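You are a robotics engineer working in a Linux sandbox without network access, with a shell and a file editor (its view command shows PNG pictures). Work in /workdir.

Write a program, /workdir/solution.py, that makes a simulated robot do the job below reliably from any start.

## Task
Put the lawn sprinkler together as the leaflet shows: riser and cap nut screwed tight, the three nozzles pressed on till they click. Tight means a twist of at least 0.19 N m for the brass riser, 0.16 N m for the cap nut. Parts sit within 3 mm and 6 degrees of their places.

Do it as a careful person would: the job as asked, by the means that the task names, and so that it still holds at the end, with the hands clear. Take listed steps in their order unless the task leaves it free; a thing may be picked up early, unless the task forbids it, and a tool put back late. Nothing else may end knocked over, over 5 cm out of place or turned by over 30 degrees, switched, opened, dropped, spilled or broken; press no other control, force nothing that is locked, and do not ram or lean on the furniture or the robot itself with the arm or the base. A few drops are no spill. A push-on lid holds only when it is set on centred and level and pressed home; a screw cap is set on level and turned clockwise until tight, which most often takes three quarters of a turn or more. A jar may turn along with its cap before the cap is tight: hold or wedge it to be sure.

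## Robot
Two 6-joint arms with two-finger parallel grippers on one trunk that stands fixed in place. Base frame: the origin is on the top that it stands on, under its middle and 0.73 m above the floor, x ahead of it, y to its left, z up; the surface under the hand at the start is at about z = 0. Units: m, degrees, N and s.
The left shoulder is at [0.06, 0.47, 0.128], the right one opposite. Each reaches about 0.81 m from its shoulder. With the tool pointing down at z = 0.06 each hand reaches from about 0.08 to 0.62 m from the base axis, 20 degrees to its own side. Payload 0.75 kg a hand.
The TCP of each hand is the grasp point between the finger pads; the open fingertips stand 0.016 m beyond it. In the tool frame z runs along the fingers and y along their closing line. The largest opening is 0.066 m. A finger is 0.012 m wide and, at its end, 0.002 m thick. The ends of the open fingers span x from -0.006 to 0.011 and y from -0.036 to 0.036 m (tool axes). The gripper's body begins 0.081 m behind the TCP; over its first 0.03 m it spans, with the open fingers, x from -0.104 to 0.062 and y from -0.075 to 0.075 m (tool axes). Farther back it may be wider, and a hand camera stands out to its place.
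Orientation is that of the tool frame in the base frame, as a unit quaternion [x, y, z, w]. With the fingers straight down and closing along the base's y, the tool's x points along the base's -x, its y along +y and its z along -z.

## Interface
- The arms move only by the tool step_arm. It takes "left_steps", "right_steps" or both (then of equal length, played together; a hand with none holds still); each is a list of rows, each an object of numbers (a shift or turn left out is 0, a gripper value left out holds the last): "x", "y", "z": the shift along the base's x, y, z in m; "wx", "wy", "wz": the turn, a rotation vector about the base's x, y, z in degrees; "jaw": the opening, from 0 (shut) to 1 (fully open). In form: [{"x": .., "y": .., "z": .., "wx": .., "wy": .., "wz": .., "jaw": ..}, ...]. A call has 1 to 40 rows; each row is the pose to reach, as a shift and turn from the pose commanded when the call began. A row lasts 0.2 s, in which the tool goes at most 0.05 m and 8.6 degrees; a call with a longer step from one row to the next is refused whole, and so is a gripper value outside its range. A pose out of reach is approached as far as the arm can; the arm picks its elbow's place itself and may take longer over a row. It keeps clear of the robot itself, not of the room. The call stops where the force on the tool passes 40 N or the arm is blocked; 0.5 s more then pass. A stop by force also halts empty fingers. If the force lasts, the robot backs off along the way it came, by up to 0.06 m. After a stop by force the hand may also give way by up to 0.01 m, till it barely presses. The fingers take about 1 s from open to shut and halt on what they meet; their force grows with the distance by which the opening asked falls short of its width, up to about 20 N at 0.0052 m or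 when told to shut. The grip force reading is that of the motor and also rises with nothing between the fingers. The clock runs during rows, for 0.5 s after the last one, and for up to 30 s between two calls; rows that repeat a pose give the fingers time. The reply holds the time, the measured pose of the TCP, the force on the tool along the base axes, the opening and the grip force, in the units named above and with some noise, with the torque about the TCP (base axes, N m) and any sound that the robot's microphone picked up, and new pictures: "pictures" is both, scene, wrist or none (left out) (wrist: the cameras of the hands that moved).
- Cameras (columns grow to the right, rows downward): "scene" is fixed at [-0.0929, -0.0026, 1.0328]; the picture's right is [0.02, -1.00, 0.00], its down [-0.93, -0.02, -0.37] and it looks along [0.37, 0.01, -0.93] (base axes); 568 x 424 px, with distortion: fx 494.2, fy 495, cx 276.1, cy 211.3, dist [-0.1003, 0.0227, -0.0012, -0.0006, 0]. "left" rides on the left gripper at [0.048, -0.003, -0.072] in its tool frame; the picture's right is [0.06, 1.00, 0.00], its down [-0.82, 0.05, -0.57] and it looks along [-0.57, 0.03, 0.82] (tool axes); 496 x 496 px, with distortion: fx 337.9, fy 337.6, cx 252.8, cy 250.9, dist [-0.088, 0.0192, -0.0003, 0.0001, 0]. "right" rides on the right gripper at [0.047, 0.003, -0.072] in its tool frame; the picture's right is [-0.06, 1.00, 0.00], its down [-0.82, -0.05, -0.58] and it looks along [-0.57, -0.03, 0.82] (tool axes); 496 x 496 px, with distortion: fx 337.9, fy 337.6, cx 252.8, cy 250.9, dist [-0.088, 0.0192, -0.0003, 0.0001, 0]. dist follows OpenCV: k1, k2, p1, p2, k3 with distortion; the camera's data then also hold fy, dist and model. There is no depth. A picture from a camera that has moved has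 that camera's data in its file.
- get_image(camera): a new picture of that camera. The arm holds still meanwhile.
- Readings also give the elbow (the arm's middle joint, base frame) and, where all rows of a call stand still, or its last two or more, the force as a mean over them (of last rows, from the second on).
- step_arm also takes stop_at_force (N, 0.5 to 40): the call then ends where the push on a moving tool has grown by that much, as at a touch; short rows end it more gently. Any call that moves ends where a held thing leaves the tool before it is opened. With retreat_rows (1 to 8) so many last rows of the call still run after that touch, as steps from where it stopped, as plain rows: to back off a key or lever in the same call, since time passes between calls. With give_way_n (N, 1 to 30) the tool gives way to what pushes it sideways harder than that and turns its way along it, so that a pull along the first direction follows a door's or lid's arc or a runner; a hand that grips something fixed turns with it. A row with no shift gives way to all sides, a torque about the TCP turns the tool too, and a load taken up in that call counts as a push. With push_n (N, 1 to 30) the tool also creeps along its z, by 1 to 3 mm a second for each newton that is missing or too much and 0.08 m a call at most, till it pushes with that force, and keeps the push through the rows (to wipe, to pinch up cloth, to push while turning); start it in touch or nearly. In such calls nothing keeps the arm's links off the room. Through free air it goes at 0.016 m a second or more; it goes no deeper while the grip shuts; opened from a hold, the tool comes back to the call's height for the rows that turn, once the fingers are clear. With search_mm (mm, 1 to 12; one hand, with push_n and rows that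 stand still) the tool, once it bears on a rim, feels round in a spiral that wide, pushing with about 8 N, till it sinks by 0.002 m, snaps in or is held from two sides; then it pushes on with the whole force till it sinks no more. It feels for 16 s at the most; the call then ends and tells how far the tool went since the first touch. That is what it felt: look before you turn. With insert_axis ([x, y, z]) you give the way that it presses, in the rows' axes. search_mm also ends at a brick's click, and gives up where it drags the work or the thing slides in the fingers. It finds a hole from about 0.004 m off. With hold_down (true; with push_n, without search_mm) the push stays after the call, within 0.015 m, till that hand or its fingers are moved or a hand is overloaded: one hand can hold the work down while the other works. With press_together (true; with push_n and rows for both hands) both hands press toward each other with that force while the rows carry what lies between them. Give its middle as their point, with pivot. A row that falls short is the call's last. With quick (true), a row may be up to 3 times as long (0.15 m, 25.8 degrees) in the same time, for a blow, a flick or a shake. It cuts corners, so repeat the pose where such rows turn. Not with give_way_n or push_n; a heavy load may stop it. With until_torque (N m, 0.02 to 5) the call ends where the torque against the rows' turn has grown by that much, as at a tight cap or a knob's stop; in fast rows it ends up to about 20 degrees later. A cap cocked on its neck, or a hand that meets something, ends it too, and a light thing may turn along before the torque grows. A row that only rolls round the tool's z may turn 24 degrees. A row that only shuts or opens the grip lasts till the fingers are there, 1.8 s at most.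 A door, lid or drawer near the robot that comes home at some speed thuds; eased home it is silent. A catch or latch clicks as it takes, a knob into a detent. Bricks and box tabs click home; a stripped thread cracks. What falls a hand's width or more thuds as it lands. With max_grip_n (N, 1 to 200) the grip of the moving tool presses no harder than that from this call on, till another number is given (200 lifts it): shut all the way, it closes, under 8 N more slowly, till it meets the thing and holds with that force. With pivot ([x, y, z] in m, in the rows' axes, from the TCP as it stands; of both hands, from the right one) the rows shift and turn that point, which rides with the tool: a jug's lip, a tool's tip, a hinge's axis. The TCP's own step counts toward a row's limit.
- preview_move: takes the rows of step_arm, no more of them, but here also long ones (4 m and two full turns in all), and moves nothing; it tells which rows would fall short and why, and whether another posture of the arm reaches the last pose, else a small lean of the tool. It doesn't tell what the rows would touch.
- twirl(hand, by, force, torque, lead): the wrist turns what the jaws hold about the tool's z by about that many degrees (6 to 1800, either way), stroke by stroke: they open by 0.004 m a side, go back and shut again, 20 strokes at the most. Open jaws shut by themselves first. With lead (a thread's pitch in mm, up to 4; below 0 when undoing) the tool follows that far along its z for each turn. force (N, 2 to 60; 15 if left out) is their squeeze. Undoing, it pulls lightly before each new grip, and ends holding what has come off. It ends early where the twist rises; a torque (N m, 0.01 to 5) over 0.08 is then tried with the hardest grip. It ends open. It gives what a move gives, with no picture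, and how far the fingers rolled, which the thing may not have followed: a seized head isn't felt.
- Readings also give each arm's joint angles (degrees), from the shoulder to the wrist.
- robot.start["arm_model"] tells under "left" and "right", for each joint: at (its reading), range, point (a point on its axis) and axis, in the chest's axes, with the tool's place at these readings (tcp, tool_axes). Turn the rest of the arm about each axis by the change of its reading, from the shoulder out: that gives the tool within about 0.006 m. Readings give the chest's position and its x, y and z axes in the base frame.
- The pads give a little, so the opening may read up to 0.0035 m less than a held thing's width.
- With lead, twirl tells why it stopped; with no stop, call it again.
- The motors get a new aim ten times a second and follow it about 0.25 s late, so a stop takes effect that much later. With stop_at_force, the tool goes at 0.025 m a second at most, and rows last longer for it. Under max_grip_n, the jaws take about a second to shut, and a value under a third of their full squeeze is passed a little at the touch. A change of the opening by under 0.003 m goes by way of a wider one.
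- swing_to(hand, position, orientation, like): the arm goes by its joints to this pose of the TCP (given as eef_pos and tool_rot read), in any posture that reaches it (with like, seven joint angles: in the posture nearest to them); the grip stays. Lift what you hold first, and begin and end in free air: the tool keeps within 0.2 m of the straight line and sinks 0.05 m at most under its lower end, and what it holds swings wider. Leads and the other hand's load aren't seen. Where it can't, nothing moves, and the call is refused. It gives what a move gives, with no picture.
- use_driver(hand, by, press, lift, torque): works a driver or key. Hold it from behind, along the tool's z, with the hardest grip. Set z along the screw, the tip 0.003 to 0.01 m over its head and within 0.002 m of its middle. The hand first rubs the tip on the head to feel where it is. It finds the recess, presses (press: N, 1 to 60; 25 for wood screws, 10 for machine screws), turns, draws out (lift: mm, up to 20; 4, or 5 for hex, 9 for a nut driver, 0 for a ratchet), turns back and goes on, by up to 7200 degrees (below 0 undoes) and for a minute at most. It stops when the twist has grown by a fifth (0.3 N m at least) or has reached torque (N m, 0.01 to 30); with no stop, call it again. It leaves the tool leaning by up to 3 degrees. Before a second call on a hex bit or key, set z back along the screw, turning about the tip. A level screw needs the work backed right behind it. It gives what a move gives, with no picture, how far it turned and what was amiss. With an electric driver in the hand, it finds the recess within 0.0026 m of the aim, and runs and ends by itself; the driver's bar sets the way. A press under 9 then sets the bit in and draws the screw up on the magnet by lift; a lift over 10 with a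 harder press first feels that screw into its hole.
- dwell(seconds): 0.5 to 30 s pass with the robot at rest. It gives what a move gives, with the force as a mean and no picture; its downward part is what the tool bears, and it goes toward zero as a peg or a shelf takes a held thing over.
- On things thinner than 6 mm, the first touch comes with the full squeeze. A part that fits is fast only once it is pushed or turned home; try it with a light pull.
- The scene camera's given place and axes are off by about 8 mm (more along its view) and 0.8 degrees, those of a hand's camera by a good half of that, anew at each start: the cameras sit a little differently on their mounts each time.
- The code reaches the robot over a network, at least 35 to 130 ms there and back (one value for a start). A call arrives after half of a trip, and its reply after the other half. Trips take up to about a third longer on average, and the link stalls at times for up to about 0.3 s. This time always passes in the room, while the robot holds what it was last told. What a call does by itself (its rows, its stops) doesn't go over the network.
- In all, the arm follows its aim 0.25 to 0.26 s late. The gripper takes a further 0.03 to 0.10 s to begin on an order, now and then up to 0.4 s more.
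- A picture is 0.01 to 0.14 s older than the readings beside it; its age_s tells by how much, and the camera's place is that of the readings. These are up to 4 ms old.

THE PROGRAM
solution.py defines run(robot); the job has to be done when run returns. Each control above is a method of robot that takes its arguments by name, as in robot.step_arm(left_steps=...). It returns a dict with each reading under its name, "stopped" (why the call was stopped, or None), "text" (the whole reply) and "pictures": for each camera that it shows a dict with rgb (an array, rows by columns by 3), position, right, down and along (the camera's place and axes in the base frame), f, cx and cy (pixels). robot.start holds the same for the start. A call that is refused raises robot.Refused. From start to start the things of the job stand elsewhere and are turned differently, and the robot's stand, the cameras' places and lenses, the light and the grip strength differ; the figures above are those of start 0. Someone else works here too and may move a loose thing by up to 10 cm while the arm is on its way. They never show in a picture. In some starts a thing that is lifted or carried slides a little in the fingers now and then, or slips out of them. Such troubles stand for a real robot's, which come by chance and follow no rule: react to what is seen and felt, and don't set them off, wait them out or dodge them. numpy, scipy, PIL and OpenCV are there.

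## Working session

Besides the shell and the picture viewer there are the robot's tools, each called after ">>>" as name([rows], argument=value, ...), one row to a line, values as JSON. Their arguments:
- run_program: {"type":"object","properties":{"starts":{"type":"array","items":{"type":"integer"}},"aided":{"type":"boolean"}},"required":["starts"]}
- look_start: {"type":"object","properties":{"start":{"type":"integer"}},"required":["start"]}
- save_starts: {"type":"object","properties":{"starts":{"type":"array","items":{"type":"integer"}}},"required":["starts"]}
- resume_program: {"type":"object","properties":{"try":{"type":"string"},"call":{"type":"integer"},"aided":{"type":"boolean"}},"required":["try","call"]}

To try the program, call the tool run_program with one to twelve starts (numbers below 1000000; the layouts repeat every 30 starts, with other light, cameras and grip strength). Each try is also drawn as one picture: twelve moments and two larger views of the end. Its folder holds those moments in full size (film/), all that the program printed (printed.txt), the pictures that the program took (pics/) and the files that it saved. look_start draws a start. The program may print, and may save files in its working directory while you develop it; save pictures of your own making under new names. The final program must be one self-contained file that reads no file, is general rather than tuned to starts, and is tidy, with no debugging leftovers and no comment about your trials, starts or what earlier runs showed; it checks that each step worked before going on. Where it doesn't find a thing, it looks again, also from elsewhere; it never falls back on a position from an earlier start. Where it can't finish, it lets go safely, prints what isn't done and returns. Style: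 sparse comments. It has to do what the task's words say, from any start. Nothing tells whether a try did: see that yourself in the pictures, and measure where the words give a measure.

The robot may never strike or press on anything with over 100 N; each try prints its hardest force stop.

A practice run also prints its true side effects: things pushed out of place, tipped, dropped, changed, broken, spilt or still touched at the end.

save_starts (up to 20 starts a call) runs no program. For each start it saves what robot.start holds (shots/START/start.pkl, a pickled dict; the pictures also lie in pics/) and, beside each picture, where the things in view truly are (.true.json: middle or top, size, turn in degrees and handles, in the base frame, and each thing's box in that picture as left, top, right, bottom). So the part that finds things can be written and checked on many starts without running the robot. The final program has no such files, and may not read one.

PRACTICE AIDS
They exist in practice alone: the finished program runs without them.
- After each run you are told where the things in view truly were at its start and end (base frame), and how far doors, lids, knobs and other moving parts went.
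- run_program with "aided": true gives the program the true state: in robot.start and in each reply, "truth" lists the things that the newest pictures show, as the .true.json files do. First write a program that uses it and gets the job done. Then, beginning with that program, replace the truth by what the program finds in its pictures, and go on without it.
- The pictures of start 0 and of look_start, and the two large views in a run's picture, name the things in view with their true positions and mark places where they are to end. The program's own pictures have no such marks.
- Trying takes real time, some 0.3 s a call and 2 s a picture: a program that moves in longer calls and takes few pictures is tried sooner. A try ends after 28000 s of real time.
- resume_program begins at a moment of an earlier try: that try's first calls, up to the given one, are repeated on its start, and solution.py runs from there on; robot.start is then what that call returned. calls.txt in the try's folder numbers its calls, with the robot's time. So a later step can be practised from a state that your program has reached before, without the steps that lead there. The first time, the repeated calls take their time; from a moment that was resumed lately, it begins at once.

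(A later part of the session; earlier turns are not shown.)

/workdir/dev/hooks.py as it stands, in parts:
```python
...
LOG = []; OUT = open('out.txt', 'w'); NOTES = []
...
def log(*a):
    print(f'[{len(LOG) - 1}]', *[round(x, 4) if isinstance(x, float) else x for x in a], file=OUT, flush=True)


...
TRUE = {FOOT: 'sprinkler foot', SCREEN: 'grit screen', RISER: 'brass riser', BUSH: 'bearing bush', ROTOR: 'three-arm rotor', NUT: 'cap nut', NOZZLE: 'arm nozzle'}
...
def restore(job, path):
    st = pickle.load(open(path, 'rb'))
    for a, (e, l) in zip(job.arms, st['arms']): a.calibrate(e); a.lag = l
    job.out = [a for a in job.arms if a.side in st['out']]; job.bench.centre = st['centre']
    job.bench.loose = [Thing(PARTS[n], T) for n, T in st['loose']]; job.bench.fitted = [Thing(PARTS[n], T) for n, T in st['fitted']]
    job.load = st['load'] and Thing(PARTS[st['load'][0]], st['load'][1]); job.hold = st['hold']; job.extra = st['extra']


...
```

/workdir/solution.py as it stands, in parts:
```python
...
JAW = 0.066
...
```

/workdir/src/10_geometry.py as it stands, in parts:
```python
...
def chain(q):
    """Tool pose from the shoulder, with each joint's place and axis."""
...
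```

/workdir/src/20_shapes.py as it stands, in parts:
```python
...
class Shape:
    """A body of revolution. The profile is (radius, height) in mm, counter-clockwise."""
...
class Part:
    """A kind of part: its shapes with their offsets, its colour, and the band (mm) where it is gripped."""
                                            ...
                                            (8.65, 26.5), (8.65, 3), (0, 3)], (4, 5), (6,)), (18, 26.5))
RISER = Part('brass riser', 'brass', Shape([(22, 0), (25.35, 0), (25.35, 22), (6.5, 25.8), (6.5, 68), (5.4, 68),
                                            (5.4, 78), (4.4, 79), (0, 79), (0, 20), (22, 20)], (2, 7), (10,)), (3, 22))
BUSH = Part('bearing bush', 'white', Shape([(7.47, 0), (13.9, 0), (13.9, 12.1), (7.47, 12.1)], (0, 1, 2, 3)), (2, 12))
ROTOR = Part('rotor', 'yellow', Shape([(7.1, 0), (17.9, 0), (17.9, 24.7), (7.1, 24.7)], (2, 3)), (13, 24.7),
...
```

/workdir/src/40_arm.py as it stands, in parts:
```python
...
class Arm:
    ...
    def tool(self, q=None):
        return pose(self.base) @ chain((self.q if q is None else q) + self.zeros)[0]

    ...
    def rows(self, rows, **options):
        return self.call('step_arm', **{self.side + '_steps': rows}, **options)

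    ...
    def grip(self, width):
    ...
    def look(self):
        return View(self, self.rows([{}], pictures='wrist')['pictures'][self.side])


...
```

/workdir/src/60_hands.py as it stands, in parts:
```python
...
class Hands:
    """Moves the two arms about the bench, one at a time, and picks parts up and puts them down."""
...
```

```bash
cd /workdir; cat src/50_bench.py src/60_hands.py
```

```text
# ---------------------------------------------------------------- the bench

TIP = 0.016
BACK_OFF = 0.04


class Thing:
    def __init__(self, part, T):
        self.part, self.pose = part, T

    @property
    def middle(self):
        return apply(self.pose, UP * self.part.band.mean())

    def columns(self):
        """Upright cylinders (x, y, radius, top) that enclose it."""
        rings = np.array([[*offset[:2], z, r] for shape, offset in self.part.pieces for r, z in shape.profile if r > 0]
                         + [[*offset[:2] * f, 0.012, 0.016] for _, offset in self.part.pieces[1:] for f in (0.4, 0.7)])
        centres = apply(self.pose, rings[:, :3])
        return np.c_[centres[:, :2], rings[:, 3], centres[:, 2] + rings[:, 3] * norm(self.pose[:2, 2])]


def hand_points(width):
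    """Points on the fingers, the gripper's body and the camera, in the tool frame."""
    finger = [[4.5 + side * (5.2 + back * (0.18 if side > 0 else 0.35)), thick * (2 + 0.42 * back), 16 - back]
              for back in (0, 6, 14, 24, 36, 50, 65, 80) for side in (-1, 0, 1) for thick in (0, 1)]
    body = [[x, y, -81] for x in np.linspace(-104, 62, 7) for y in np.linspace(-75, 75, 6)]
    body += [[x, y, -68] for x in (35, 62) for y in (-20, 20)]
    body += [[x, y, z] for x in (-55, 55) for y in (-45, 45) for z in (-140, -200)]
    return np.vstack([*fingers(np.array(finger) * MM, width), np.array(body) * MM])


class Bench:
    """What stands where: the board with the foot at its middle, what is round the board, and the parts."""

    def __init__(self):
        self.centre = np.array([0.36, 0.0, BOARD])
        self.loose, self.fitted = [], []
        self.known = False

    def ground(self, X, margin=0.0):
        return BOARD * (abs(X[..., :2] - self.centre[:2]) < np.array([0.14, 0.35]) + margin).all(-1)

    def furniture(self, X, margin=0.0):
        """Height of the leaflet behind the board, the basket and tins to its right, and the camera's stand."""
        x, y = X[..., 0] - self.centre[0], X[..., 1] - self.centre[1]
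        behind = [t.middle[1] - self.centre[1] for t in self.loose if t.middle[0] - self.centre[0] > 0.15]
        right = max([-0.28] + [v + 0.035 - margin / 2 for v in behind if v < -0.2])
        left = min([0.28] + [v - 0.035 + margin / 2 for v in behind if v > 0.2])
        leaflet = np.clip((x - 0.15 + margin) / 0.36, 0, 0.28) * (y > right - margin) * (y < left + margin)
        basket = (abs(x + 0.04) < 0.12 + margin) * (y < -0.405 + margin) * np.where(y < -0.44, 0.155, 0.115)
        tins = 0.135 * (x > 0.24 - margin) * (y < -0.35 + margin)
        stand = 1.0 * (np.hypot(X[..., 0] - 0.03, X[..., 1]) < 0.045 + margin)
        return np.max([leaflet, basket, tins, stand], 0)

    def obstacles(self, ignore=()):
        return np.vstack([[0, 0, 0, 0]] + [t.columns() for t in self.loose + self.fitted if t not in ignore])

    def clearance(self, X, columns, margin):
        """The least height of these points over whatever is below them or within the margin beside them."""
        low, high = X[:, :2].min(0) - margin, X[:, :2].max(0) + margin
        columns = columns[((columns[:, :2] + columns[:, 2:3] > low) & (columns[:, :2] - columns[:, 2:3] < high)).all(1)]
        over = np.hypot(X[:, :1] - columns[:, 0], X[:, 1:2] - columns[:, 1]) < columns[:, 2] + margin
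        tops = np.maximum((over * columns[:, 3]).max(1, initial=0), self.furniture(X, margin))
        return (X[:, 2] - np.maximum(np.where(tops > 0, tops + margin / 2, 0), self.ground(X, margin))).min()

    def cost(self, arm, poses, points, columns):
        """How awkward it is for the hand to pass through these poses; infinite if it cannot."""
        joints = [arm.solve(T, 2) for T in poses]
        if any(q is None for q in joints) or np.ptp(joints, axis=0).max() > 45:
            return np.inf
        X = np.vstack([apply(T, points) for T in poses])
        if self.clearance(X, columns, 0.003) < 0.0008:
            return np.inf
        tight = sum(self.clearance(X, columns, margin) < 0.0008 for margin in (0.007, 0.014))
        q = np.array(joints)
        return 2 * tight + (max(0, 45 - q[:, 2].min()) / 16) ** 2 + (q[0, 3] / 45) ** 2 + (q[0, 5] / 120) ** 2

    def route(self, arm, goal, points, floor):
        """Joint waypoints to the goal that keep these points clear of everything, and over the floor between."""
        def lifted(q, height):
            T = arm.tool(q)
            inward = unit((arm.base - T[:3, 3]) * [1, 1, 0])
            for pull in np.arange(0, 0.2, 0.01):
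                higher = arm.solve(pose(inward * pull) @ raised(T, max(0, height - apply(T, points)[:, 2].min())))
                if higher is not None:
                    higher[5] = q[5] + wrap(higher[5] - q[5])
                    return higher
            return q

        def room(a, b):
            count = int(max(norm(jacobian(a)[:3] @ (b - a)) / 0.012, abs(b - a).max() / 6)) + 2
            return min(self.clearance(apply(arm.tool(q), points), columns, 0.01) for q in np.linspace(a, b, count))

        columns, options = self.obstacles(), []
        near = norm(arm.tool(goal)[:3, 3] - arm.tool()[:3, 3]) < 0.03 and abs(goal - arm.q).max() < 25
        for height in [0.0] * int(near) + [floor + extra for extra in (0, 0.02, 0.045, 0.075, 0.11, 0.15)]:
            way = [arm.q, lifted(arm.q, height), lifted(goal, height), goal]
            middle = lifted((way[1] + way[2]) / 2, height)
            way = [*way[:2], middle, *way[2:]]
            ends = min(room(*way[:2]) - min(room(arm.q, arm.q), 0), room(*way[3:]) - min(room(goal, goal), 0)) + 0.012
            options.append((min(room(*way[1:3]), room(*way[2:4]), ends), way))
            if options[-1][0] >= 0.011:
                break
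        way = max(options, key=lambda option: option[0])[1]
        return [b for a, b in zip(way, way[1:]) if abs(b - a).max() > 0.01] or [goal]


def grip_frame(part, lean, centred=False):
    """The tool's pose in the part's frame. With lean above 0 the fingers point away from the hand's camera."""
    (low, high), cosine, sine = part.band, np.cos(np.radians(lean)), abs(np.sin(np.radians(lean)))
    depth = max((high - low) / 2 * max(abs(cosine), 0.8), 0.0055)
    level = min(low + depth * cosine + 0.0052 * sine, high - 0.0025) if cosine > 0 else (low + high) / 2
    return pose(UP * level, rot(y=-lean) @ DOWN) @ pose([0 if centred else -0.0035, 0, depth - TIP])


def backed(T, distance=BACK_OFF):
    return T @ pose(UP * -distance)


def spun(T, angle):
    return T @ pose(R=rot(z=angle))


def opening(part):
    return min(part.width + 0.016, JAW)


# ---------------------------------------------------------------- handling

SPINS = range(-180, 180, 15)
SIGHT_LINE = unit(np.array([-0.33, 0, 0.94]))


class Hands:
    """Moves the two arms about the bench, one at a time, and picks parts up and puts them down."""

    def __init__(self, robot):
        self.arms = [Arm(robot, side) for side in SHOULDER]
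        self.bench = Bench()
        self.out = list(self.arms)
        self.load = self.hold = None

    def travel(self, arm, goal, width=None):
        for other in self.arms:
            if other is not arm:
                self.park(other)
        q = arm.solve(goal, -4)
        if q is None:
            raise Failure('a pose is out of reach')
        self.follow(arm, q, width)
        self.out = [arm]

    def follow(self, arm, q, width):
        points = hand_points(max(arm.width, width or 0))
        if self.load:
            points = np.vstack([points, apply(self.hold, self.load.part.points[::3])])
        if arm.play(self.bench.route(arm, q, points, 0.06 if self.load else 0.11), width):
            raise Failure('the arm met something: ' + arm.reply['stopped'])

    def park(self, arm):
        if arm in self.out:
            self.follow(arm, arm.solve(pose(SHOULDER[arm.side] + [0.17, 0, 0.14], DOWN)), JAW)
            self.out.remove(arm)

    def viewpoint(self, arm, point, distance, spin=0, least_lean=0):
        """A clear tool pose from which the camera sees the point ahead of the fingertips, or None."""
        heading, columns = bearing(point - arm.base), self.bench.obstacles()
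        for lean in range(least_lean, 50, 5):
            R = leaning(-lean, heading) @ rot(z=spin) @ DOWN
            T = pose(point - R @ (arm.mount[:3, 3] + SIGHT_LINE * distance), R)
            if arm.solve(T, 4) is not None and self.bench.clearance(apply(T, hand_points(JAW)), columns, 0.015) > 0.015:
                return T
        return None

    def look_at(self, arm, point, distance, spin=0, least_lean=0):
        T = self.viewpoint(arm, point, distance, spin, least_lean)
        if T is None:
            return None
        self.travel(arm, T, JAW)
        return arm.look()

    def best_pick(self, arm, thing, grip):
        """Cost and spin of the easiest way to take the thing with this grip."""
        points, columns = hand_points(opening(thing.part)), self.bench.obstacles([thing])
        options = [(np.inf, 0)]
        for spin in SPINS:
            T = spun(thing.pose, spin) @ grip
            if tilt(-T[:3, 2]) < 62 and abs(T[2, 1]) < 0.4:
                cost = self.bench.cost(arm, [T, backed(T, 0.02), backed(T)], points, columns)
                options.append((cost + 6 * abs(T[2, 1]), spin))
        return min(options)

    def best_put(self, arm, part, place, grip, rise, ignore=()):
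        """Cost and spin of the easiest way to bring a part straight down to this pose."""
        points, columns = hand_points(opening(part)), self.bench.obstacles(ignore)
        poses = [spun(place, spin) @ grip for spin in SPINS]
        return min((self.bench.cost(arm, [T, raised(T, rise)], points, columns), spin) for T, spin in zip(poses, SPINS))

    def inspect(self, arm, view):
        """Measures how the load sits in the fingers."""
        part = self.load.part
        if abs(arm.width - part.width + 0.0015) > 0.0035:
            raise Failure(f'the {part.name} is not in the fingers')
        T, share = fit([view], part, view.tool @ self.hold, (2, 0.6, 2, 1, 4, 0.5), fine=(10, 6, 4, 2.5, 2),
                       axes=view.tool[:3, :3], held=True)
        self.note('held', view, part, T, share, view.tool @ self.hold)
        self.hold = inv(view.tool) @ T

    def take(self, arm, thing, grip, spin):
        part = thing.part
        self.travel(arm, backed(spun(thing.pose, spin) @ grip), opening(part))
        for _ in range(2):
            before = thing.middle
            self.measure(thing, arm.look())
            goal = spun(thing.pose, spin) @ grip
            if norm(thing.middle - before) < 0.008:
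                break
            self.travel(arm, backed(goal))
        arm.approach(goal, UP * TIP, -goal[:3, 2], side=1.0, tries=2)
        self.log('at grasp', arm.miss(goal, UP * TIP) * [1e3, 1e3, 1e3, 1, 1, 1])
        self.hold = inv(arm.tool()) @ thing.pose
        self.hold[1, 3] -= apply(self.hold, UP * part.band.mean())[1]
        arm.grip(0)
        self.log('gripped', arm.width, arm.reply[arm.side + '_grip_force'])
        self.load = thing
        self.bench.loose.remove(thing)
        arm.line(backed(goal, 0.03), pace=0.4)
        self.inspect(arm, arm.look())

    def release(self, arm, rise=0.03):
        thing, self.load = self.load, None
        thing.pose = arm.tool() @ self.hold
        arm.grip(opening(thing.part))
        arm.line(backed(arm.tool(), rise))
        return thing

    def lower(self, arm, place, step=0.005):
        """Lowers the load to the pose, or till it bears on something. Returns how far above the pose it stops."""
        tip = self.hold[:3, 3]
        goal = place @ inv(self.hold)
        above = -arm.miss(goal, tip)[2]
        for _ in range(int(above / step * 2) + 3):
            if above < 0.6 * MM:
                break
            asked = min(step, above)
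            arm.nudge(raised(goal, above - asked), tip, touching=True)
            before, above = above, -arm.miss(goal, tip)[2]
            self.log('  lower', arm.miss(goal, tip) * [1e3, 1e3, 1e3, 1, 1, 1], arm.reply[arm.side + '_ft_force'], arm.lag)
            if before - above < 0.35 * asked - 0.3 * MM:
                break
        return above
```

```bash
cd /workdir; cat dev/hooks.py dev/mock.py dev/offline.py dev/exp5.py dev/exp6.py dev/build.sh
```

```text
# ================= dev only =================
import pickle, sys, os, time
np.set_printoptions(precision=2, suppress=True, linewidth=200)
LOG = []; OUT = open('out.txt', 'w'); NOTES = []


class Rec:
    def __init__(s, robot):
        s.r = robot; s.start = robot.start; s.Refused = robot.Refused; LOG.append(('start', None, robot.start)); s.truth = {}
        s.keep(robot.start)
    def keep(s, rep):
        for name in {t['name'] for t in rep.get('truth') or []}:
            s.truth[name] = [t for t in rep['truth'] if t['name'] == name]
    def __getattr__(s, name):
        def f(**kw):
            rep = getattr(s.r, name)(**kw); LOG.append((name, kw, rep)); s.keep(rep)
            t = rep.get('text', '')
            extra = [l for l in t.split('\n') if l and not l.startswith(('time_s', 'left_', 'right_', 'chest', 'left joints', 'right joints', 'truth', 'taken'))]
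            if extra and 'pictures' not in kw: log('   text:', ' | '.join(extra)[:600])
            return rep
        return f


def log(*a):
    print(f'[{len(LOG) - 1}]', *[round(x, 4) if isinstance(x, float) else x for x in a], file=OUT, flush=True)


def _note(self, tag, view, part, T, share, guess=None):
    d = difference(T, guess) * [1e3, 1e3, 1e3, 1, 1, 1] if guess is not None else ''
    log(tag, part.name, 'share %.2f' % share, 'pos', T[:3, 3] * 1e3, 'tilt %.1f' % tilt(T[:3, 2]), 'moved', d)
    sc = 3; im = np.clip((view.rgb[:, :, ::-1] / 255.) ** 0.7 * 255, 0, 255).astype(np.uint8)
    im = cv2.resize(im, None, fx=sc, fy=sc, interpolation=cv2.INTER_CUBIC)
    eye = apply(inv(T), view.eye); X, t, o = part.edges(eye, norm(eye) / 338 * 4); uv = view.pixels(apply(T, X))
    for q, k in zip(uv, o): cv2.circle(im, tuple(np.round(((q + .5) * sc - .5) * 16).astype(int)), 22, (0, 255, 0) if k else (255, 0, 255), -1, cv2.LINE_AA, 4)
    uv = np.clip(uv, 0, 495); c = (uv.min(0) + uv.max(0)) / 2; r = np.ptp(uv, axis=0).max() / 2 + 22
    im = cv2.resize(cv2.getRectSubPix(im, (int(r * 2 * sc),) * 2, tuple(c * sc)), (260, 260), interpolation=cv2.INTER_AREA)
    cv2.putText(im, f'{len(LOG) - 1} {tag} {share:.2f}', (3, 13), 0, 0.45, (0, 255, 255), 1); NOTES.append(im)


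def _trace(self, goal, tip, way):
    e = self.miss(goal, tip); u = rot(z=-self.q[0]); left = -e[:3] @ way
    log('   step left %.1f' % (left * 1e3), 'side', (u @ (e[:3] + left * way))[:2] * 1e3, 'turn', u @ e[3:])


Arm.trace = _trace
Hands.note = _note
Hands.log = staticmethod(log)
PARTS = {p.name: p for p in (FOOT, SCREEN, RISER, BUSH, ROTOR, NUT, NOZZLE)}
TRUE = {FOOT: 'sprinkler foot', SCREEN: 'grit screen', RISER: 'brass riser', BUSH: 'bearing bush', ROTOR: 'three-arm rotor', NUT: 'cap nut', NOZZLE: 'arm nozzle'}


def checkpoint(job, tag):
    st = dict(arms=[(a.errors, a.lag) for a in job.arms], out=[a.side for a in job.out], centre=job.bench.centre,
              loose=[(t.part.name, t.pose) for t in job.bench.loose], fitted=[(t.part.name, t.pose) for t in job.bench.fitted],
              load=job.load and (job.load.part.name, job.load.pose), hold=job.hold, extra=getattr(job, 'extra', None))
    pickle.dump(st, open(f'state_{tag}.pkl', 'wb')); log('CHECKPOINT', tag)


def restore(job, path):
    st = pickle.load(open(path, 'rb'))
    for a, (e, l) in zip(job.arms, st['arms']): a.calibrate(e); a.lag = l
    job.out = [a for a in job.arms if a.side in st['out']]; job.bench.centre = st['centre']
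    job.bench.loose = [Thing(PARTS[n], T) for n, T in st['loose']]; job.bench.fitted = [Thing(PARTS[n], T) for n, T in st['fitted']]
    job.load = st['load'] and Thing(PARTS[st['load'][0]], st['load'][1]); job.hold = st['hold']; job.extra = st['extra']


def _finish():
    pickle.dump(LOG, open('log.pkl', 'wb'))
    ims = list(NOTES)
    if ims:
        while len(ims) % 7: ims.append(ims[0] * 0)
        cv2.imwrite('notes.png', np.vstack([np.hstack(ims[i:i + 7]) for i in range(0, len(ims), 7)]))


_inner_run = run


def run(robot):
    import threading, signal, traceback
    def late(*a): raise KeyboardInterrupt('watchdog')
    try:
        signal.signal(signal.SIGALRM, late); signal.alarm(int(LIMIT))
    except Exception as e:
        print('no alarm', e)
    def kill():
        threading.Event().wait(LIMIT + 45); sys.stdout.flush(); os._exit(3)
    threading.Thread(target=kill, daemon=True).start()
    t0 = time.time()
    try:
        _inner_run(Rec(robot))
    except BaseException:
        log(traceback.format_exc()); print(traceback.format_exc()[-700:])
    finally:
        print('calls', len(LOG), 'real %.0f' % (time.time() - t0), 'cpu %.0f' % time.process_time()); _finish()
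import sys, pickle, json, os, numpy as np
os.makedirs('/tmp/mock',exist_ok=True); os.chdir('/tmp/mock')
src=open('/workdir/solution.py').read()
class Mock:
    class Refused(Exception): pass
    def __init__(s,n,g):
        s.g=g; s.start=pickle.load(open(f'/workdir/shots/{n}/start.pkl','rb')); s.start['truth']=sum([json.load(open(f'/workdir/shots/{n}/pics/000_{c}.true.json'))['things'] for c in('scene','left','right')],[])
        s.cur=dict(s.start); s.n=0; s.t=0; s.q={h:g['read_joints'](h,s.start) for h in('left','right')}; s.c={h:g['chain'](q)[0] for h,q in s.q.items()}
    def step_arm(s,**kw):
        from scipy.spatial.transform import Rotation as Rot
        g=s.g; s.n+=1; s.cur=dict(s.cur,stopped=None,text='')
        for h in('left','right'):
            rows=kw.get(h+'_steps')
            if not rows: continue
            assert len(rows)<=40; s.t+=.5+.2*len(rows); T0=s.c[h]; q=s.q[h]
            for r in rows:
                T=g['pose'](T0[:3,3]+[r.get(k,0) for k in 'xyz'],g['rot'](*[r.get(k,0) for k in('wx','wy','wz')])@T0[:3,:3])
                d=g['difference'](T,s.c[h]); assert np.linalg.norm(d[:3])<.05 and np.linalg.norm(d[3:])<(24 if np.linalg.norm(d[:3])<1e-6 else 8.6),d; s.c[h]=T
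                c=g['joints_for'](T); q=np.clip(q,c-g['friction'](c),c+g['friction'](c))
                if 'jaw' in r: s.cur[h+'_grip_width']=r['jaw']*.066 if r['jaw']>0 else s.cur[h+'_grip_width']-.017
            s.q[h]=q; T=g['chain'](q)[0]; s.cur[h+'_eef_pos']=list(T[:3,3]+g['SHOULDER'][h]); s.cur[h+'_tool_rot']=list(Rot.from_matrix(T[:3,:3]).as_quat())
            s.cur[h+'_joint angles']=list(np.insert(q*([-1,1,1,-1,1,-1] if h=='left' else 1),2,0))
        return s.cur
    def __getattr__(s,k): return lambda **kw: s.cur
for n in sys.argv[1:]:
    g={}; exec(compile(src,'/workdir/solution.py','exec'),g)
    real=g['fit']
    g['fit']=lambda views,part,guess,*a,**k:(real(views,part,guess,*a,**k),(guess,.9))[1]
    g['find_fingers']=lambda V:np.linalg.inv(V[0].arm.mount)[:3,3]
    m=Mock(int(n),g); g['run'](m); print('MOCK',n,m.n,'calls',m.t,'s')
import pickle,glob,sys,os,json,time
import numpy as np
np.set_printoptions(precision=4, suppress=True, linewidth=170)
for f in sorted(glob.glob('/workdir/src/*.py')): exec(compile(open(f).read(),f,'exec'))
def loadrun(run,start): return pickle.load(open(glob.glob(f'/workdir/runs/{run}_start{start}/log.pkl')[0],'rb'))
class Fake:
    def __init__(s,start): s.start=start
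def replay_views(L,arms=None):
    arms=arms or {h:Arm(Fake(L[0][2]),h) for h in SHOULDER}; out=[]
    for n,kw,r in L[1:]:
        if 'left_eef_pos' in r:
            for h,a in arms.items(): a.q=read_joints(h,r); a.width=r[h+'_grip_width']
        for c,p in (r.get('pictures') or {}).items():
            if c in arms: v=View(arms[c],p); v.truth=r.get('truth'); out.append(v)
    return arms,out
def grid(ims,cols,f='/workdir/view/a.png'):
    ims=list(ims)
    while len(ims)%cols: ims.append(ims[0]*0)
    cv2.imwrite(f,np.vstack([np.hstack(ims[i:i+cols]) for i in range(0,len(ims),cols)]))
def bgr(v): return np.clip((v.rgb[:,:,::-1]/255.)**0.7*255,0,255).astype(np.uint8)
def draw(v,items,sc=2,crop=None,text=None):
    im=cv2.resize(bgr(v),None,fx=sc,fy=sc,interpolation=cv2.INTER_CUBIC); U=[]
    for part,T in items:
        eye=apply(inv(T),v.eye); X,t,o=part.edges(eye,norm(eye)/338*4); uv=v.pixels(apply(T,X)); U.append(uv)
        for q,k in zip(uv,o): cv2.circle(im,tuple(np.round(((q+.5)*sc-.5)*16).astype(int)),16,(0,255,0) if k else (255,0,255),-1,cv2.LINE_AA,4)
    if crop:
        uv=np.clip(U[0],0,495); c=(uv.min(0)+uv.max(0))/2; r=np.ptp(uv,axis=0).max()/2+14
        im=cv2.resize(cv2.getRectSubPix(im,(int(r*2*sc),int(r*2*sc)),tuple(c*sc)),(crop,crop),interpolation=cv2.INTER_AREA)
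    if text: cv2.putText(im,text,(3,13),0,0.42,(0,255,255),1)
    return im
class Job(Hands):
    def measure(self, thing, view):
        T, share = fit([view], thing.part, thing.pose, (6, 6, 1, .5, .5, 10), fine=(22, 14, 8, 5, 3, 2))
        self.note('loose', view, thing.part, T, share, thing.pose); thing.pose = T

    def foot(self, view):
        f = self.bench.fitted[0]
        if self.load: view.hidden = view.hidden | view.cover([apply(view.tool @ self.hold, self.load.part.points)], 6)
        T, share = fit([view], FOOT, f.pose, (3, 3, 1, .15, .15, 1), (12,), (6, 3, 2, 2))
        self.note('foot', view, FOOT, T, share, f.pose)
        return T

    def setup(self, robot):
        f = np.array(robot.truth['grey work board'][0]['centre']); f[2] = BOARD
        self.bench.centre = f; self.bench.fitted = [Thing(FOOT, pose(f))]
        S, tips = [], {}; self.survey = []
        for arm in sorted(self.arms, key=lambda a: -norm(a.base - f)):
            V = []
            for spin, lean, d in ((0, 30, .27), (-85, 0, .25), (0, 0, .25), (85, 0, .25)):
                v = self.look_at(arm, f + UP * .015, d, spin, lean)
                if v is None: log('no view', spin); continue
                T, s = fit([v], FOOT, pose(f), (30, 30, 30, 6, 6, 1), (60, 40, 20, 10), (8, 5, 3, 2, 2)); self.note('cal', v, FOOT, T, s, pose(f))
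                S.append((arm, v.q, inv(v.camera) @ T)); V.append(v)
            tips[arm] = find_fingers(V)
            f2, mis = calibrate(self.arms, S, tips, f); log('cal', f2 * 1e3, mis, arm.errors * np.r_[[1] * 6, [1e3] * 3, 1, 1, 1, [1e3] * 3])
            for x, y in ((0.45, .12), (0.42, .36), (0.2, .3), (0.18, .1)):
                self.look_at(arm, np.array([x, y * np.sign(arm.base[1]), 0]), 0.36)
        self.shift = f2 - f
        self.bench.centre = f2; self.bench.fitted = [Thing(FOOT, pose(f2))]
        seen = {}
        for n, kw, rep in LOG:
            for t in rep.get('truth') or []: seen[t['name'], tuple(np.round(np.array(t['centre'][:2]) * 70))] = t
        for part in (SCREEN, RISER, BUSH, ROTOR, NUT, NOZZLE):
            for (n, _), t in seen.items():
                if n == TRUE[part]:
                    p = np.r_[t['centre'][:2], t['foot_top_z'][0]] + self.shift
                    if part is ROTOR:
                        p += rot(z=t['yaw'] - 44) @ [-.003, -.0155, 0]
                    if not any(o.part is part and norm(o.pose[:3, 3] - p) < .01 for o in self.bench.loose):
                        self.bench.loose.append(Thing(part, pose(p, rot(z=t['yaw'] - 44 + 26.4)))); log(n, t)

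    def bring(self, part, place, entry, leans=(0, 10, 20, 30)):
        thing = [t for t in self.bench.loose if t.part is part][0]; best = []
        for arm in self.arms:
            for lean in leans:
                grip = grip_frame(part, lean, len(leans) == 1)
                c2, s2 = self.best_put(arm, part, place, grip, entry - place[2, 3] + .02, self.bench.fitted)
                if c2 < np.inf:
                    c1, s1 = self.best_pick(arm, thing, grip); best.append((c1 + c2 + lean / 10, arm.side, lean, s1, s2, arm, grip))
        best.sort(key=lambda b: b[0]); log(part.name, [b[:5] for b in best[:4]])
        cost, _, lean, s1, s2, arm, grip = best[0]
        if cost == np.inf: raise Failure('no plan')
        self.take(arm, thing, grip, s1)
        place = spun(place, s2 - s1)
        self.travel(arm, raised(place, entry - place[2, 3] + .02) @ inv(self.hold))
        arm.settle(raised(place, entry - place[2, 3] + .018) @ inv(self.hold), side=1.5, height=2)
        v = arm.look(); self.inspect(arm, v); F = self.foot(v)
        place[:3, 3] += F[:3, 3] - self.bench.fitted[0].pose[:3, 3]
        tip = self.hold[:3, 3]
        arm.settle(raised(place, entry - place[2, 3] + .008) @ inv(self.hold), tip, side=.8, height=2)
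        goal = raised(place, entry - place[2, 3] + .003) @ inv(self.hold)
        arm.settle(goal, tip, side=.3, height=1); log('at entry', arm.miss(goal, tip) * [1e3, 1e3, 1e3, 1, 1, 1])
        v = arm.look(); self.inspect(arm, v); self.foot(v)
        return arm, place


def run(robot):
    job = Job(robot); job.setup(robot); checkpoint(job, 'setup')
    F = job.bench.fitted[0].pose
    arm, place = job.bring(SCREEN, raised(F, .0435 - .0174), BOARD + .0435)
    log('left', job.lower(arm, place))
    job.bench.fitted.append(job.release(arm)); arm.look(); log(robot.truth['grit screen'], robot.truth['sprinkler foot'])
    checkpoint(job, 'screen')
    arm, place = job.bring(RISER, raised(F, .03), BOARD + .0435 + .009, (0,))
    log('left', job.lower(arm, place, .004)); v = arm.look(); job.inspect(arm, v); log(robot.truth['brass riser'], robot.truth['sprinkler foot'])
    job.extra = (arm.side, place); checkpoint(job, 'riser_on')
    for k in range(2):
        r = arm.call('twirl', hand=arm.side, by=720, torque=0.25, lead=2.0, force=20); log(r['text']); arm.look(); log(robot.truth['brass riser'], robot.truth['sprinkler foot'])


LIMIT = 700
def run(robot):
    job = Hands(robot); arm = job.arms[1]
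    job.travel(arm, pose([0.36, -0.06, 0.125], rot(z=50) @ DOWN))
    c = arm.q + arm.lag; D = []
    def go(cs, tag, idle=0):
        nonlocal c
        T0 = chain(c)[0]; rows = [dict(zip(('x', 'y', 'z', 'wx', 'wy', 'wz'), difference(chain(x)[0], T0).tolist())) for x in list(cs) + [cs[-1]] * idle]
        arm.rows(rows); c = cs[-1].copy(); D.append((tag, np.array(cs), idle, arm.q.copy(), arm.reply['time_s']))
    go([c], 'init')
    mode = int(robot.start['pictures']['scene']['position'][2] > 1.02 and abs(robot.start['pictures']['scene']['position'][0] + 0.0929) < 1e-3)
    rng = np.random.default_rng(1)
    try:
        if mode:
            for j, s in ((1, .18), (2, .18), (4, .09), (0, .09), (3, .09)):
                for d in [1] * 12 + [-1] * 24 + [1] * 20 + [-1] * 8:
                    go([c + np.eye(6)[j] * s * d], ('A', j))
        else:
            home = c.copy(); Th = chain(home)[0]
            for n, idle in ((1, 0), (2, 0), (4, 0), (8, 0), (4, 2)):
                for rep in range(5):
                    top = pose(np.r_[rng.uniform(-3, 3, 2), 30] * MM) @ Th
                    go([c + (joints_for(top) - c) * (i + 1) / 3 for i in range(3)], ('up', n, idle))
                    for k in range(5):
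                        dz = (16, 8, 8, 4, 4)[k] * MM
                        go([joints_for(raised(top, -dz * (i + 1) / n)) for i in range(n)], ('down', n, idle, k), idle); top = raised(top, -dz)
            amp = np.array([.3, 1.3, 1., .45, .6, .4])
            for n in (6, 10):
                for rep in range(14):
                    t = joints_for(pose(rng.uniform(-5, 5, 3) * MM) @ Th)
                    go([t + amp * (-1) ** i * (1 - i / n) * 1.2 for i in range(n)] + [t], ('ring', n))
    finally:
        pickle.dump(D, open('D.pkl', 'wb'))


LIMIT = 500
#!/bin/bash
cd /workdir; cat src/[1-6]*.py "$@" dev/hooks.py > solution.py; python3 -m py_compile solution.py
```

View /workdir/start0/pics/000_scene.png

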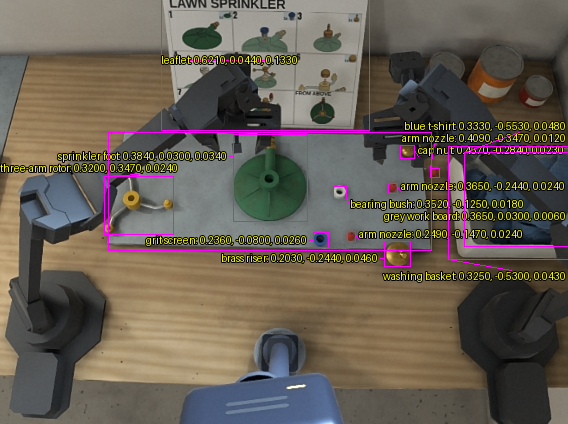

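```bash
cd /workdir; ls runs/009_start7 runs/009_start7/pics | head -80; cat runs/009_start7/out.txt | cut -c1-260 | tail -70; ls shots
```

```text
runs/009_start7:
calls.txt
film
film.png
log.pkl
notes.png
out.txt
pics
printed.txt
solution.py
state_riser_on.pkl
state_screen.pkl
state_setup.pkl

runs/009_start7/pics:
000_left.json
000_left.png
000_right.json
000_right.png
000_scene.json
000_scene.png
003_left.json
003_left.png
006_left.json
006_left.png
009_left.json
009_left.png
011_left.json
011_left.png
014_left.json
014_left.png
016_left.json
016_left.png
019_left.json
019_left.png
021_left.json
021_left.png
025_right.json
025_right.png
028_right.json
028_right.png
030_right.json
030_right.png
033_right.json
033_right.png
036_right.json
036_right.png
038_right.json
038_right.png
041_right.json
041_right.png
043_right.json
043_right.png
046_right.json
046_right.png
058_right.json
058_right.png
063_right.json
063_right.png
072_right.json
072_right.png
082_right.json
082_right.png
085_right.json
085_right.png
093_right.json
093_right.png
097_right.json
097_right.png
105_right.json
105_right.png
109_right.json
109_right.png
112_right.json
112_right.png
115_right.json
115_right.png
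[65]   lower [-0.53 -0.05 -4.95 -0.46  0.31  0.16] [-4.3, -6.5, 2.8] [ 0.21  1.55 -0.73 -0.26  0.41  0.03]
[65] left 0.005
[68] [{'name': 'grit screen', 'centre': [0.365, -0.07, 0.052], 'size': [0.029, 0.028, 0.027], 'yaw': 154.0, 'tilt': 0, 'foot_top_z': [0.038, 0.065]}] [{'name': 'sprinkler foot', 'centre': [0.384, -0.07, 0.034], 'size': [0.164, 0.202, 0.044], 'yaw': -90.0, 'til
[68] CHECKPOINT screen
[68] brass riser [(np.float64(0.0056089531488516505), 'right', 0, -150, 60)]
[70] loose brass riser share 0.43 pos [ 354.07 -336.74   12.01] tilt 1.1 moved [ 2.43 -0.66  0.01 -0.25 -1.1  -1.02]
[73] at grasp [ 0.28  0.33 -0.49  0.06 -0.08  0.  ]
[75] gripped 0.0495 19.9
[77] held brass riser share 0.49 pos [ 356.21 -335.97   49.23] tilt 1.4 moved [-0.92 -0.13  3.7   0.72  0.29  0.02]
[80] held brass riser share 0.57 pos [366.61 -70.06  85.02] tilt 1.2 moved [-0.6  -0.99  0.77 -1.53  0.55 -0.02]
[80] foot foot share 0.94 pos [366.44 -70.54  12.37] tilt 0.1 moved [-0.2  -0.45  0.37  0.09 -0.04  0.  ]
[86] at entry [-0.1   3.18  2.01  0.9   0.28 -0.14]
[87] held brass riser share 0.59 pos [366.55 -74.04  65.27] tilt 1.0 moved [ 0.01 -0.03  0.02 -0.04 -0.02 -0.  ]
[87] foot foot share 0.98 pos [366.51 -70.19  12.78] tilt 0.0 moved [-0.13 -0.11  0.78 -0.   -0.    0.  ]
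[88]   lower [  1.27  -1.13 -19.77  -0.23  -0.14   0.12] [-0.4, 1.0, 3.2] [ 0.17  0.99  0.59 -0.25 -0.36  0.17]
[89]   lower [  0.54  -1.37 -17.39  -0.43   0.15   0.1 ] [1.4, 1.1, 6.2] [ 0.16  1.16  0.44 -0.59 -0.04  0.16]
[90]   lower [  0.5   -1.43 -17.32  -0.31   0.33   0.07] [-3.4, -3.8, 4.7] [ 0.07  1.37  0.44 -0.36 -0.03  0.04]
[90] left 0.0173
[91] held brass riser share 0.57 pos [365.75 -69.32  59.76] tilt 0.8 moved [-0.2  -0.21  0.17 -0.69  1.03  0.  ]
[91] [{'name': 'brass riser', 'centre': [0.365, -0.068, 0.096], 'size': [0.051, 0.051, 0.079], 'yaw': -132.0, 'tilt': 0, 'foot_top_z': [0.056, 0.135]}] [{'name': 'sprinkler foot', 'centre': [0.384, -0.07, 0.034], 'size': [0.164, 0.202, 0.044], 'yaw': -90.0, 't
[91] CHECKPOINT riser_on
[92]    text: fingers rolled: 248.0 | strokes: 5
[92] time_s: 185.9
left_eef_pos: [0.2308, 0.4833, 0.269]
left_tool_rot: [0.011, 0.999, 0.03, 0.017]
left_ft_force: [-0.9, -0.4, 0.0]
left_mean force: [-0.07, 0.01, 0.28]
left_ft_torque: [0.01, -0.03, 0.03]
left_grip_width: 0.066
left_grip_force: 0.2
left_joint angles: [-0.4, -36.2, 0.0, 114.0, -3.6, 100.2, -2.3]
left_elbow: [-0.069, 0.4689, 0.405]
right_eef_pos: [0.3666, -0.0725, 0.0613]
right_tool_rot: [0.884, 0.468, 0.004, -0.016]
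right_ft_force: [-0.6, 0.5, 0.1]
right_mean force: [0.15, 0.7, 0.2]
right_ft_torque: [0.11, -0.17, 0.02]
right_grip_width: 0.0657
right_grip_force: 0.0
right_joint angles: [51.8, 32.4, 0.0, 74.8, 1.6, 71.6, 175.4]
right_elbow: [0.191, -0.304, 0.35]
chest position: [-0.0001, -0.0001, 0.1279]
chest axes: [[1.0, 0.0, 0.0], [0.0, 1.0, 0.0], [0.0, 0.0, 1.0]]
fingers rolled: 248.0
strokes: 5
[93] [{'name': 'brass riser', 'centre': [0.365, -0.07, 0.087], 'size': [0.051, 0.051, 0.079], 'yaw': -40.0, 'tilt': 0, 'foot_top_z': [0.048, 0.127]}] [{'name': 'sprinkler foot', 'centre': [0.384, -0.07, 0.034], 'size': [0.164, 0.202, 0.044], 'yaw': -90.0, 'til
[94]    text: fingers rolled: 3.0 | strokes: 3 | stopped: the arm has no room for the strokes
[94] time_s: 210.2
left_eef_pos: [0.2308, 0.4833, 0.269]
left_tool_rot: [0.011, 0.999, 0.03, 0.017]
left_ft_force: [0.3, -0.3, 0.5]
left_ft_torque: [0.02, -0.01, 0.0]
left_grip_width: 0.066
left_grip_force: 0.0
left_joint angles: [-0.4, -36.2, 0.0, 114.0, -3.6, 100.2, -2.3]
left_elbow: [-0.069, 0.4689, 0.405]
right_eef_pos: [0.3643, -0.0749, 0.061]
right_tool_rot: [0.884, 0.466, -0.004, -0.02]
right_ft_force: [0.2, 0.1, -0.6]
right_ft_torque: [-0.1, -0.51, 0.09]
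right_grip_width: 0.0501
right_grip_force: 19.8
right_joint angles: [51.5, 32.3, 0.0, 75.0, 2.4, 72.3, 175.1]
right_elbow: [0.1911, -0.3052, 0.35]
chest position: [-0.0001, -0.0001, 0.1279]
chest axes: [[1.0, 0.0, 0.0], [0.0, 1.0, 0.0], [0.0, 0.0, 1.0]]
fingers rolled: 3.0
strokes: 3
stopped: the arm has no room for the strokes
[95] [{'name': 'brass riser', 'centre': [0.365, -0.07, 0.087], 'size': [0.051, 0.051, 0.079], 'yaw': -40.0, 'tilt': 0, 'foot_top_z': [0.048, 0.127]}] [{'name': 'sprinkler foot', 'centre': [0.384, -0.07, 0.034], 'size': [0.164, 0.202, 0.044], 'yaw': -90.0, 'til
0
1
10
11
12
13
14
15
16
17
18
19
2
20
21
22
23
24
25
26
27
28
29
3
4
5
6
7
8
9
```

```bash
cd /workdir; python3 - <<'E'
import re
s=open('src/20_shapes.py').read()
a=s.index("RISER = Part("); b=s.index("BUSH = Part(")
s=s[:a]+'''RISER = Part('brass riser', 'brass', Shape([(22, 0), (25.4, 0), (25.4, 23.4), (6.85, 28.2), (6.85, 65), (4.9, 66.5),
                                            (4.9, 78), (4.3, 79), (0, 79), (0, 17), (22, 17)], (2, 7), (10,)), (3, 23))
'''+s[b:]
open('src/20_shapes.py','w').write(s)
E
cat > dev/exp7.py <<'E'
def show(arm, tag):
    r = arm.reply; s = arm.side
    log(tag, 'tcp', arm.tool()[:3, 3] * 1e3, 'q', arm.q, 'F', r[s + '_ft_force'], 'T', r[s + '_ft_torque'], 'w %.1f' % (arm.width * 1e3), 't', r['time_s'], r['stopped'])

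def truth(robot, arm, *names):
    arm.look()
    for n in names: log('   TRUE', [(t['name'], t['centre'], t['foot_top_z'], t['yaw'], t['tilt']) for t in robot.truth[n]])

def run(robot):
    job = Hands(robot); restore(job, '/workdir/runs/009_start7/state_riser_on.pkl'); arm = job.arms[1]
    show(arm, 'start')
    arm.rows([{}] * 3, push_n=8, search_mm=4); show(arm, 'search'); log(list(arm.reply.keys()))
    truth(robot, arm, 'brass riser', 'sprinkler foot'); show(arm, 'after')
    arm.grip(JAW); show(arm, 'open'); truth(robot, arm, 'brass riser')
    def roll(by, step, **o):
        z = arm.tool()[:3, 2]; n = int(abs(by) / step) + 1
        Tc = chain(arm.q + arm.lag)[0]; z = Tc[:3, 2]
        return arm.rows([dict(zip(('wx', 'wy', 'wz'), (z * by * (i + 1) / n).tolist())) for i in range(n)], **o)
    arm.lag = np.zeros(6)
    while arm.q[5] > -140 and len(LOG) < 20:
        roll(max(-150 - arm.q[5], -170), 20); arm.lag[5] = 0; show(arm, 'back')
    arm.grip(0); show(arm, 'grip')
    for k in range(30):
        roll(10, 4); arm.lag[5] = 0; show(arm, 'turn')
        if k % 4 == 3: truth(robot, arm, 'brass riser', 'sprinkler foot')

LIMIT = 400
E
dev/build.sh dev/exp7.py; tail -8 runs/009_start7/calls.txt | cut -c1-200
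```

```text
88 116.8 s step_arm
89 117.6 s step_arm
90 118.4 s step_arm
91 119.2 s step_arm
92 185.9 s twirl
93 186.7 s step_arm
94 210.2 s twirl
95 211.0 s step_arm
```

>>> resume_program(try="009_start7", call=91, aided=true)

```text
start 7: the program ran to its end; ended at 186 s after 44 calls; force stops 0; side effects: sprinkler riser is still touched; picture: runs/011_start7/film.png
truly, at the start (base frame, m): grit screen middle [0.209, -0.272, 0.014], turned 144.0 degrees; bearing bush middle [0.246, -0.08, 0.018], turned -175.0 degrees; three-arm rotor middle [0.342, 0.236, 0.024], turned 4.0 degrees; brass riser middle [0.35, -0.336, 0.052], turned -170.0 degrees; cap nut middle [0.283, -0.185, 0.023], turned 23.0 degrees; arm nozzle middle [0.42, -0.292, 0.024], turned -79.0 degrees; arm nozzle middle [0.24, -0.121, 0.024], turned -57.0 degrees; arm nozzle middle [0.353, -0.443, 0.012], turned -39.0 degrees; sprinkler foot middle [0.384, -0.07, 0.034], turned -90.0 degrees; grey work board middle [0.365, -0.07, 0.006], turned -90.0 degrees; leaflet middle [0.629, -0.053, 0.133], turned -90.0 degrees; washing basket middle [0.325, -0.63, 0.043], turned -90.0 degrees; blue t-shirt middle [0.333, -0.653, 0.048], its own corners (two of the hem, then the upper outer ends) [[0.427, -0.644, 0.008], [0.323, -0.672, 0.006], [0.414, -0.524, 0.016], [0.402, -0.712, 0.005]], the middle of its top edge [0.223, -0.62, 0.009], 12% lying open; grease tin middle [0.67, -0.49, 0.031], turned -90.0 degrees
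truly, at the end (base frame, m): bearing bush middle [0.246, -0.08, 0.018], turned -175.0 degrees; three-arm rotor middle [0.342, 0.236, 0.024], turned 4.0 degrees; brass riser middle [0.366, -0.069, 0.087], turned -75.0 degrees; cap nut middle [0.283, -0.185, 0.023], turned 23.0 degrees; arm nozzle middle [0.42, -0.292, 0.024], turned -79.0 degrees; arm nozzle middle [0.24, -0.121, 0.024], turned -57.0 degrees; arm nozzle middle [0.353, -0.443, 0.012], turned -39.0 degrees; sprinkler foot middle [0.385, -0.069, 0.034], turned -90.0 degrees; grey work board middle [0.365, -0.07, 0.006], turned -90.0 degrees; leaflet middle [0.629, -0.053, 0.133], turned -90.0 degrees
calls 45 real 78 cpu 1
```

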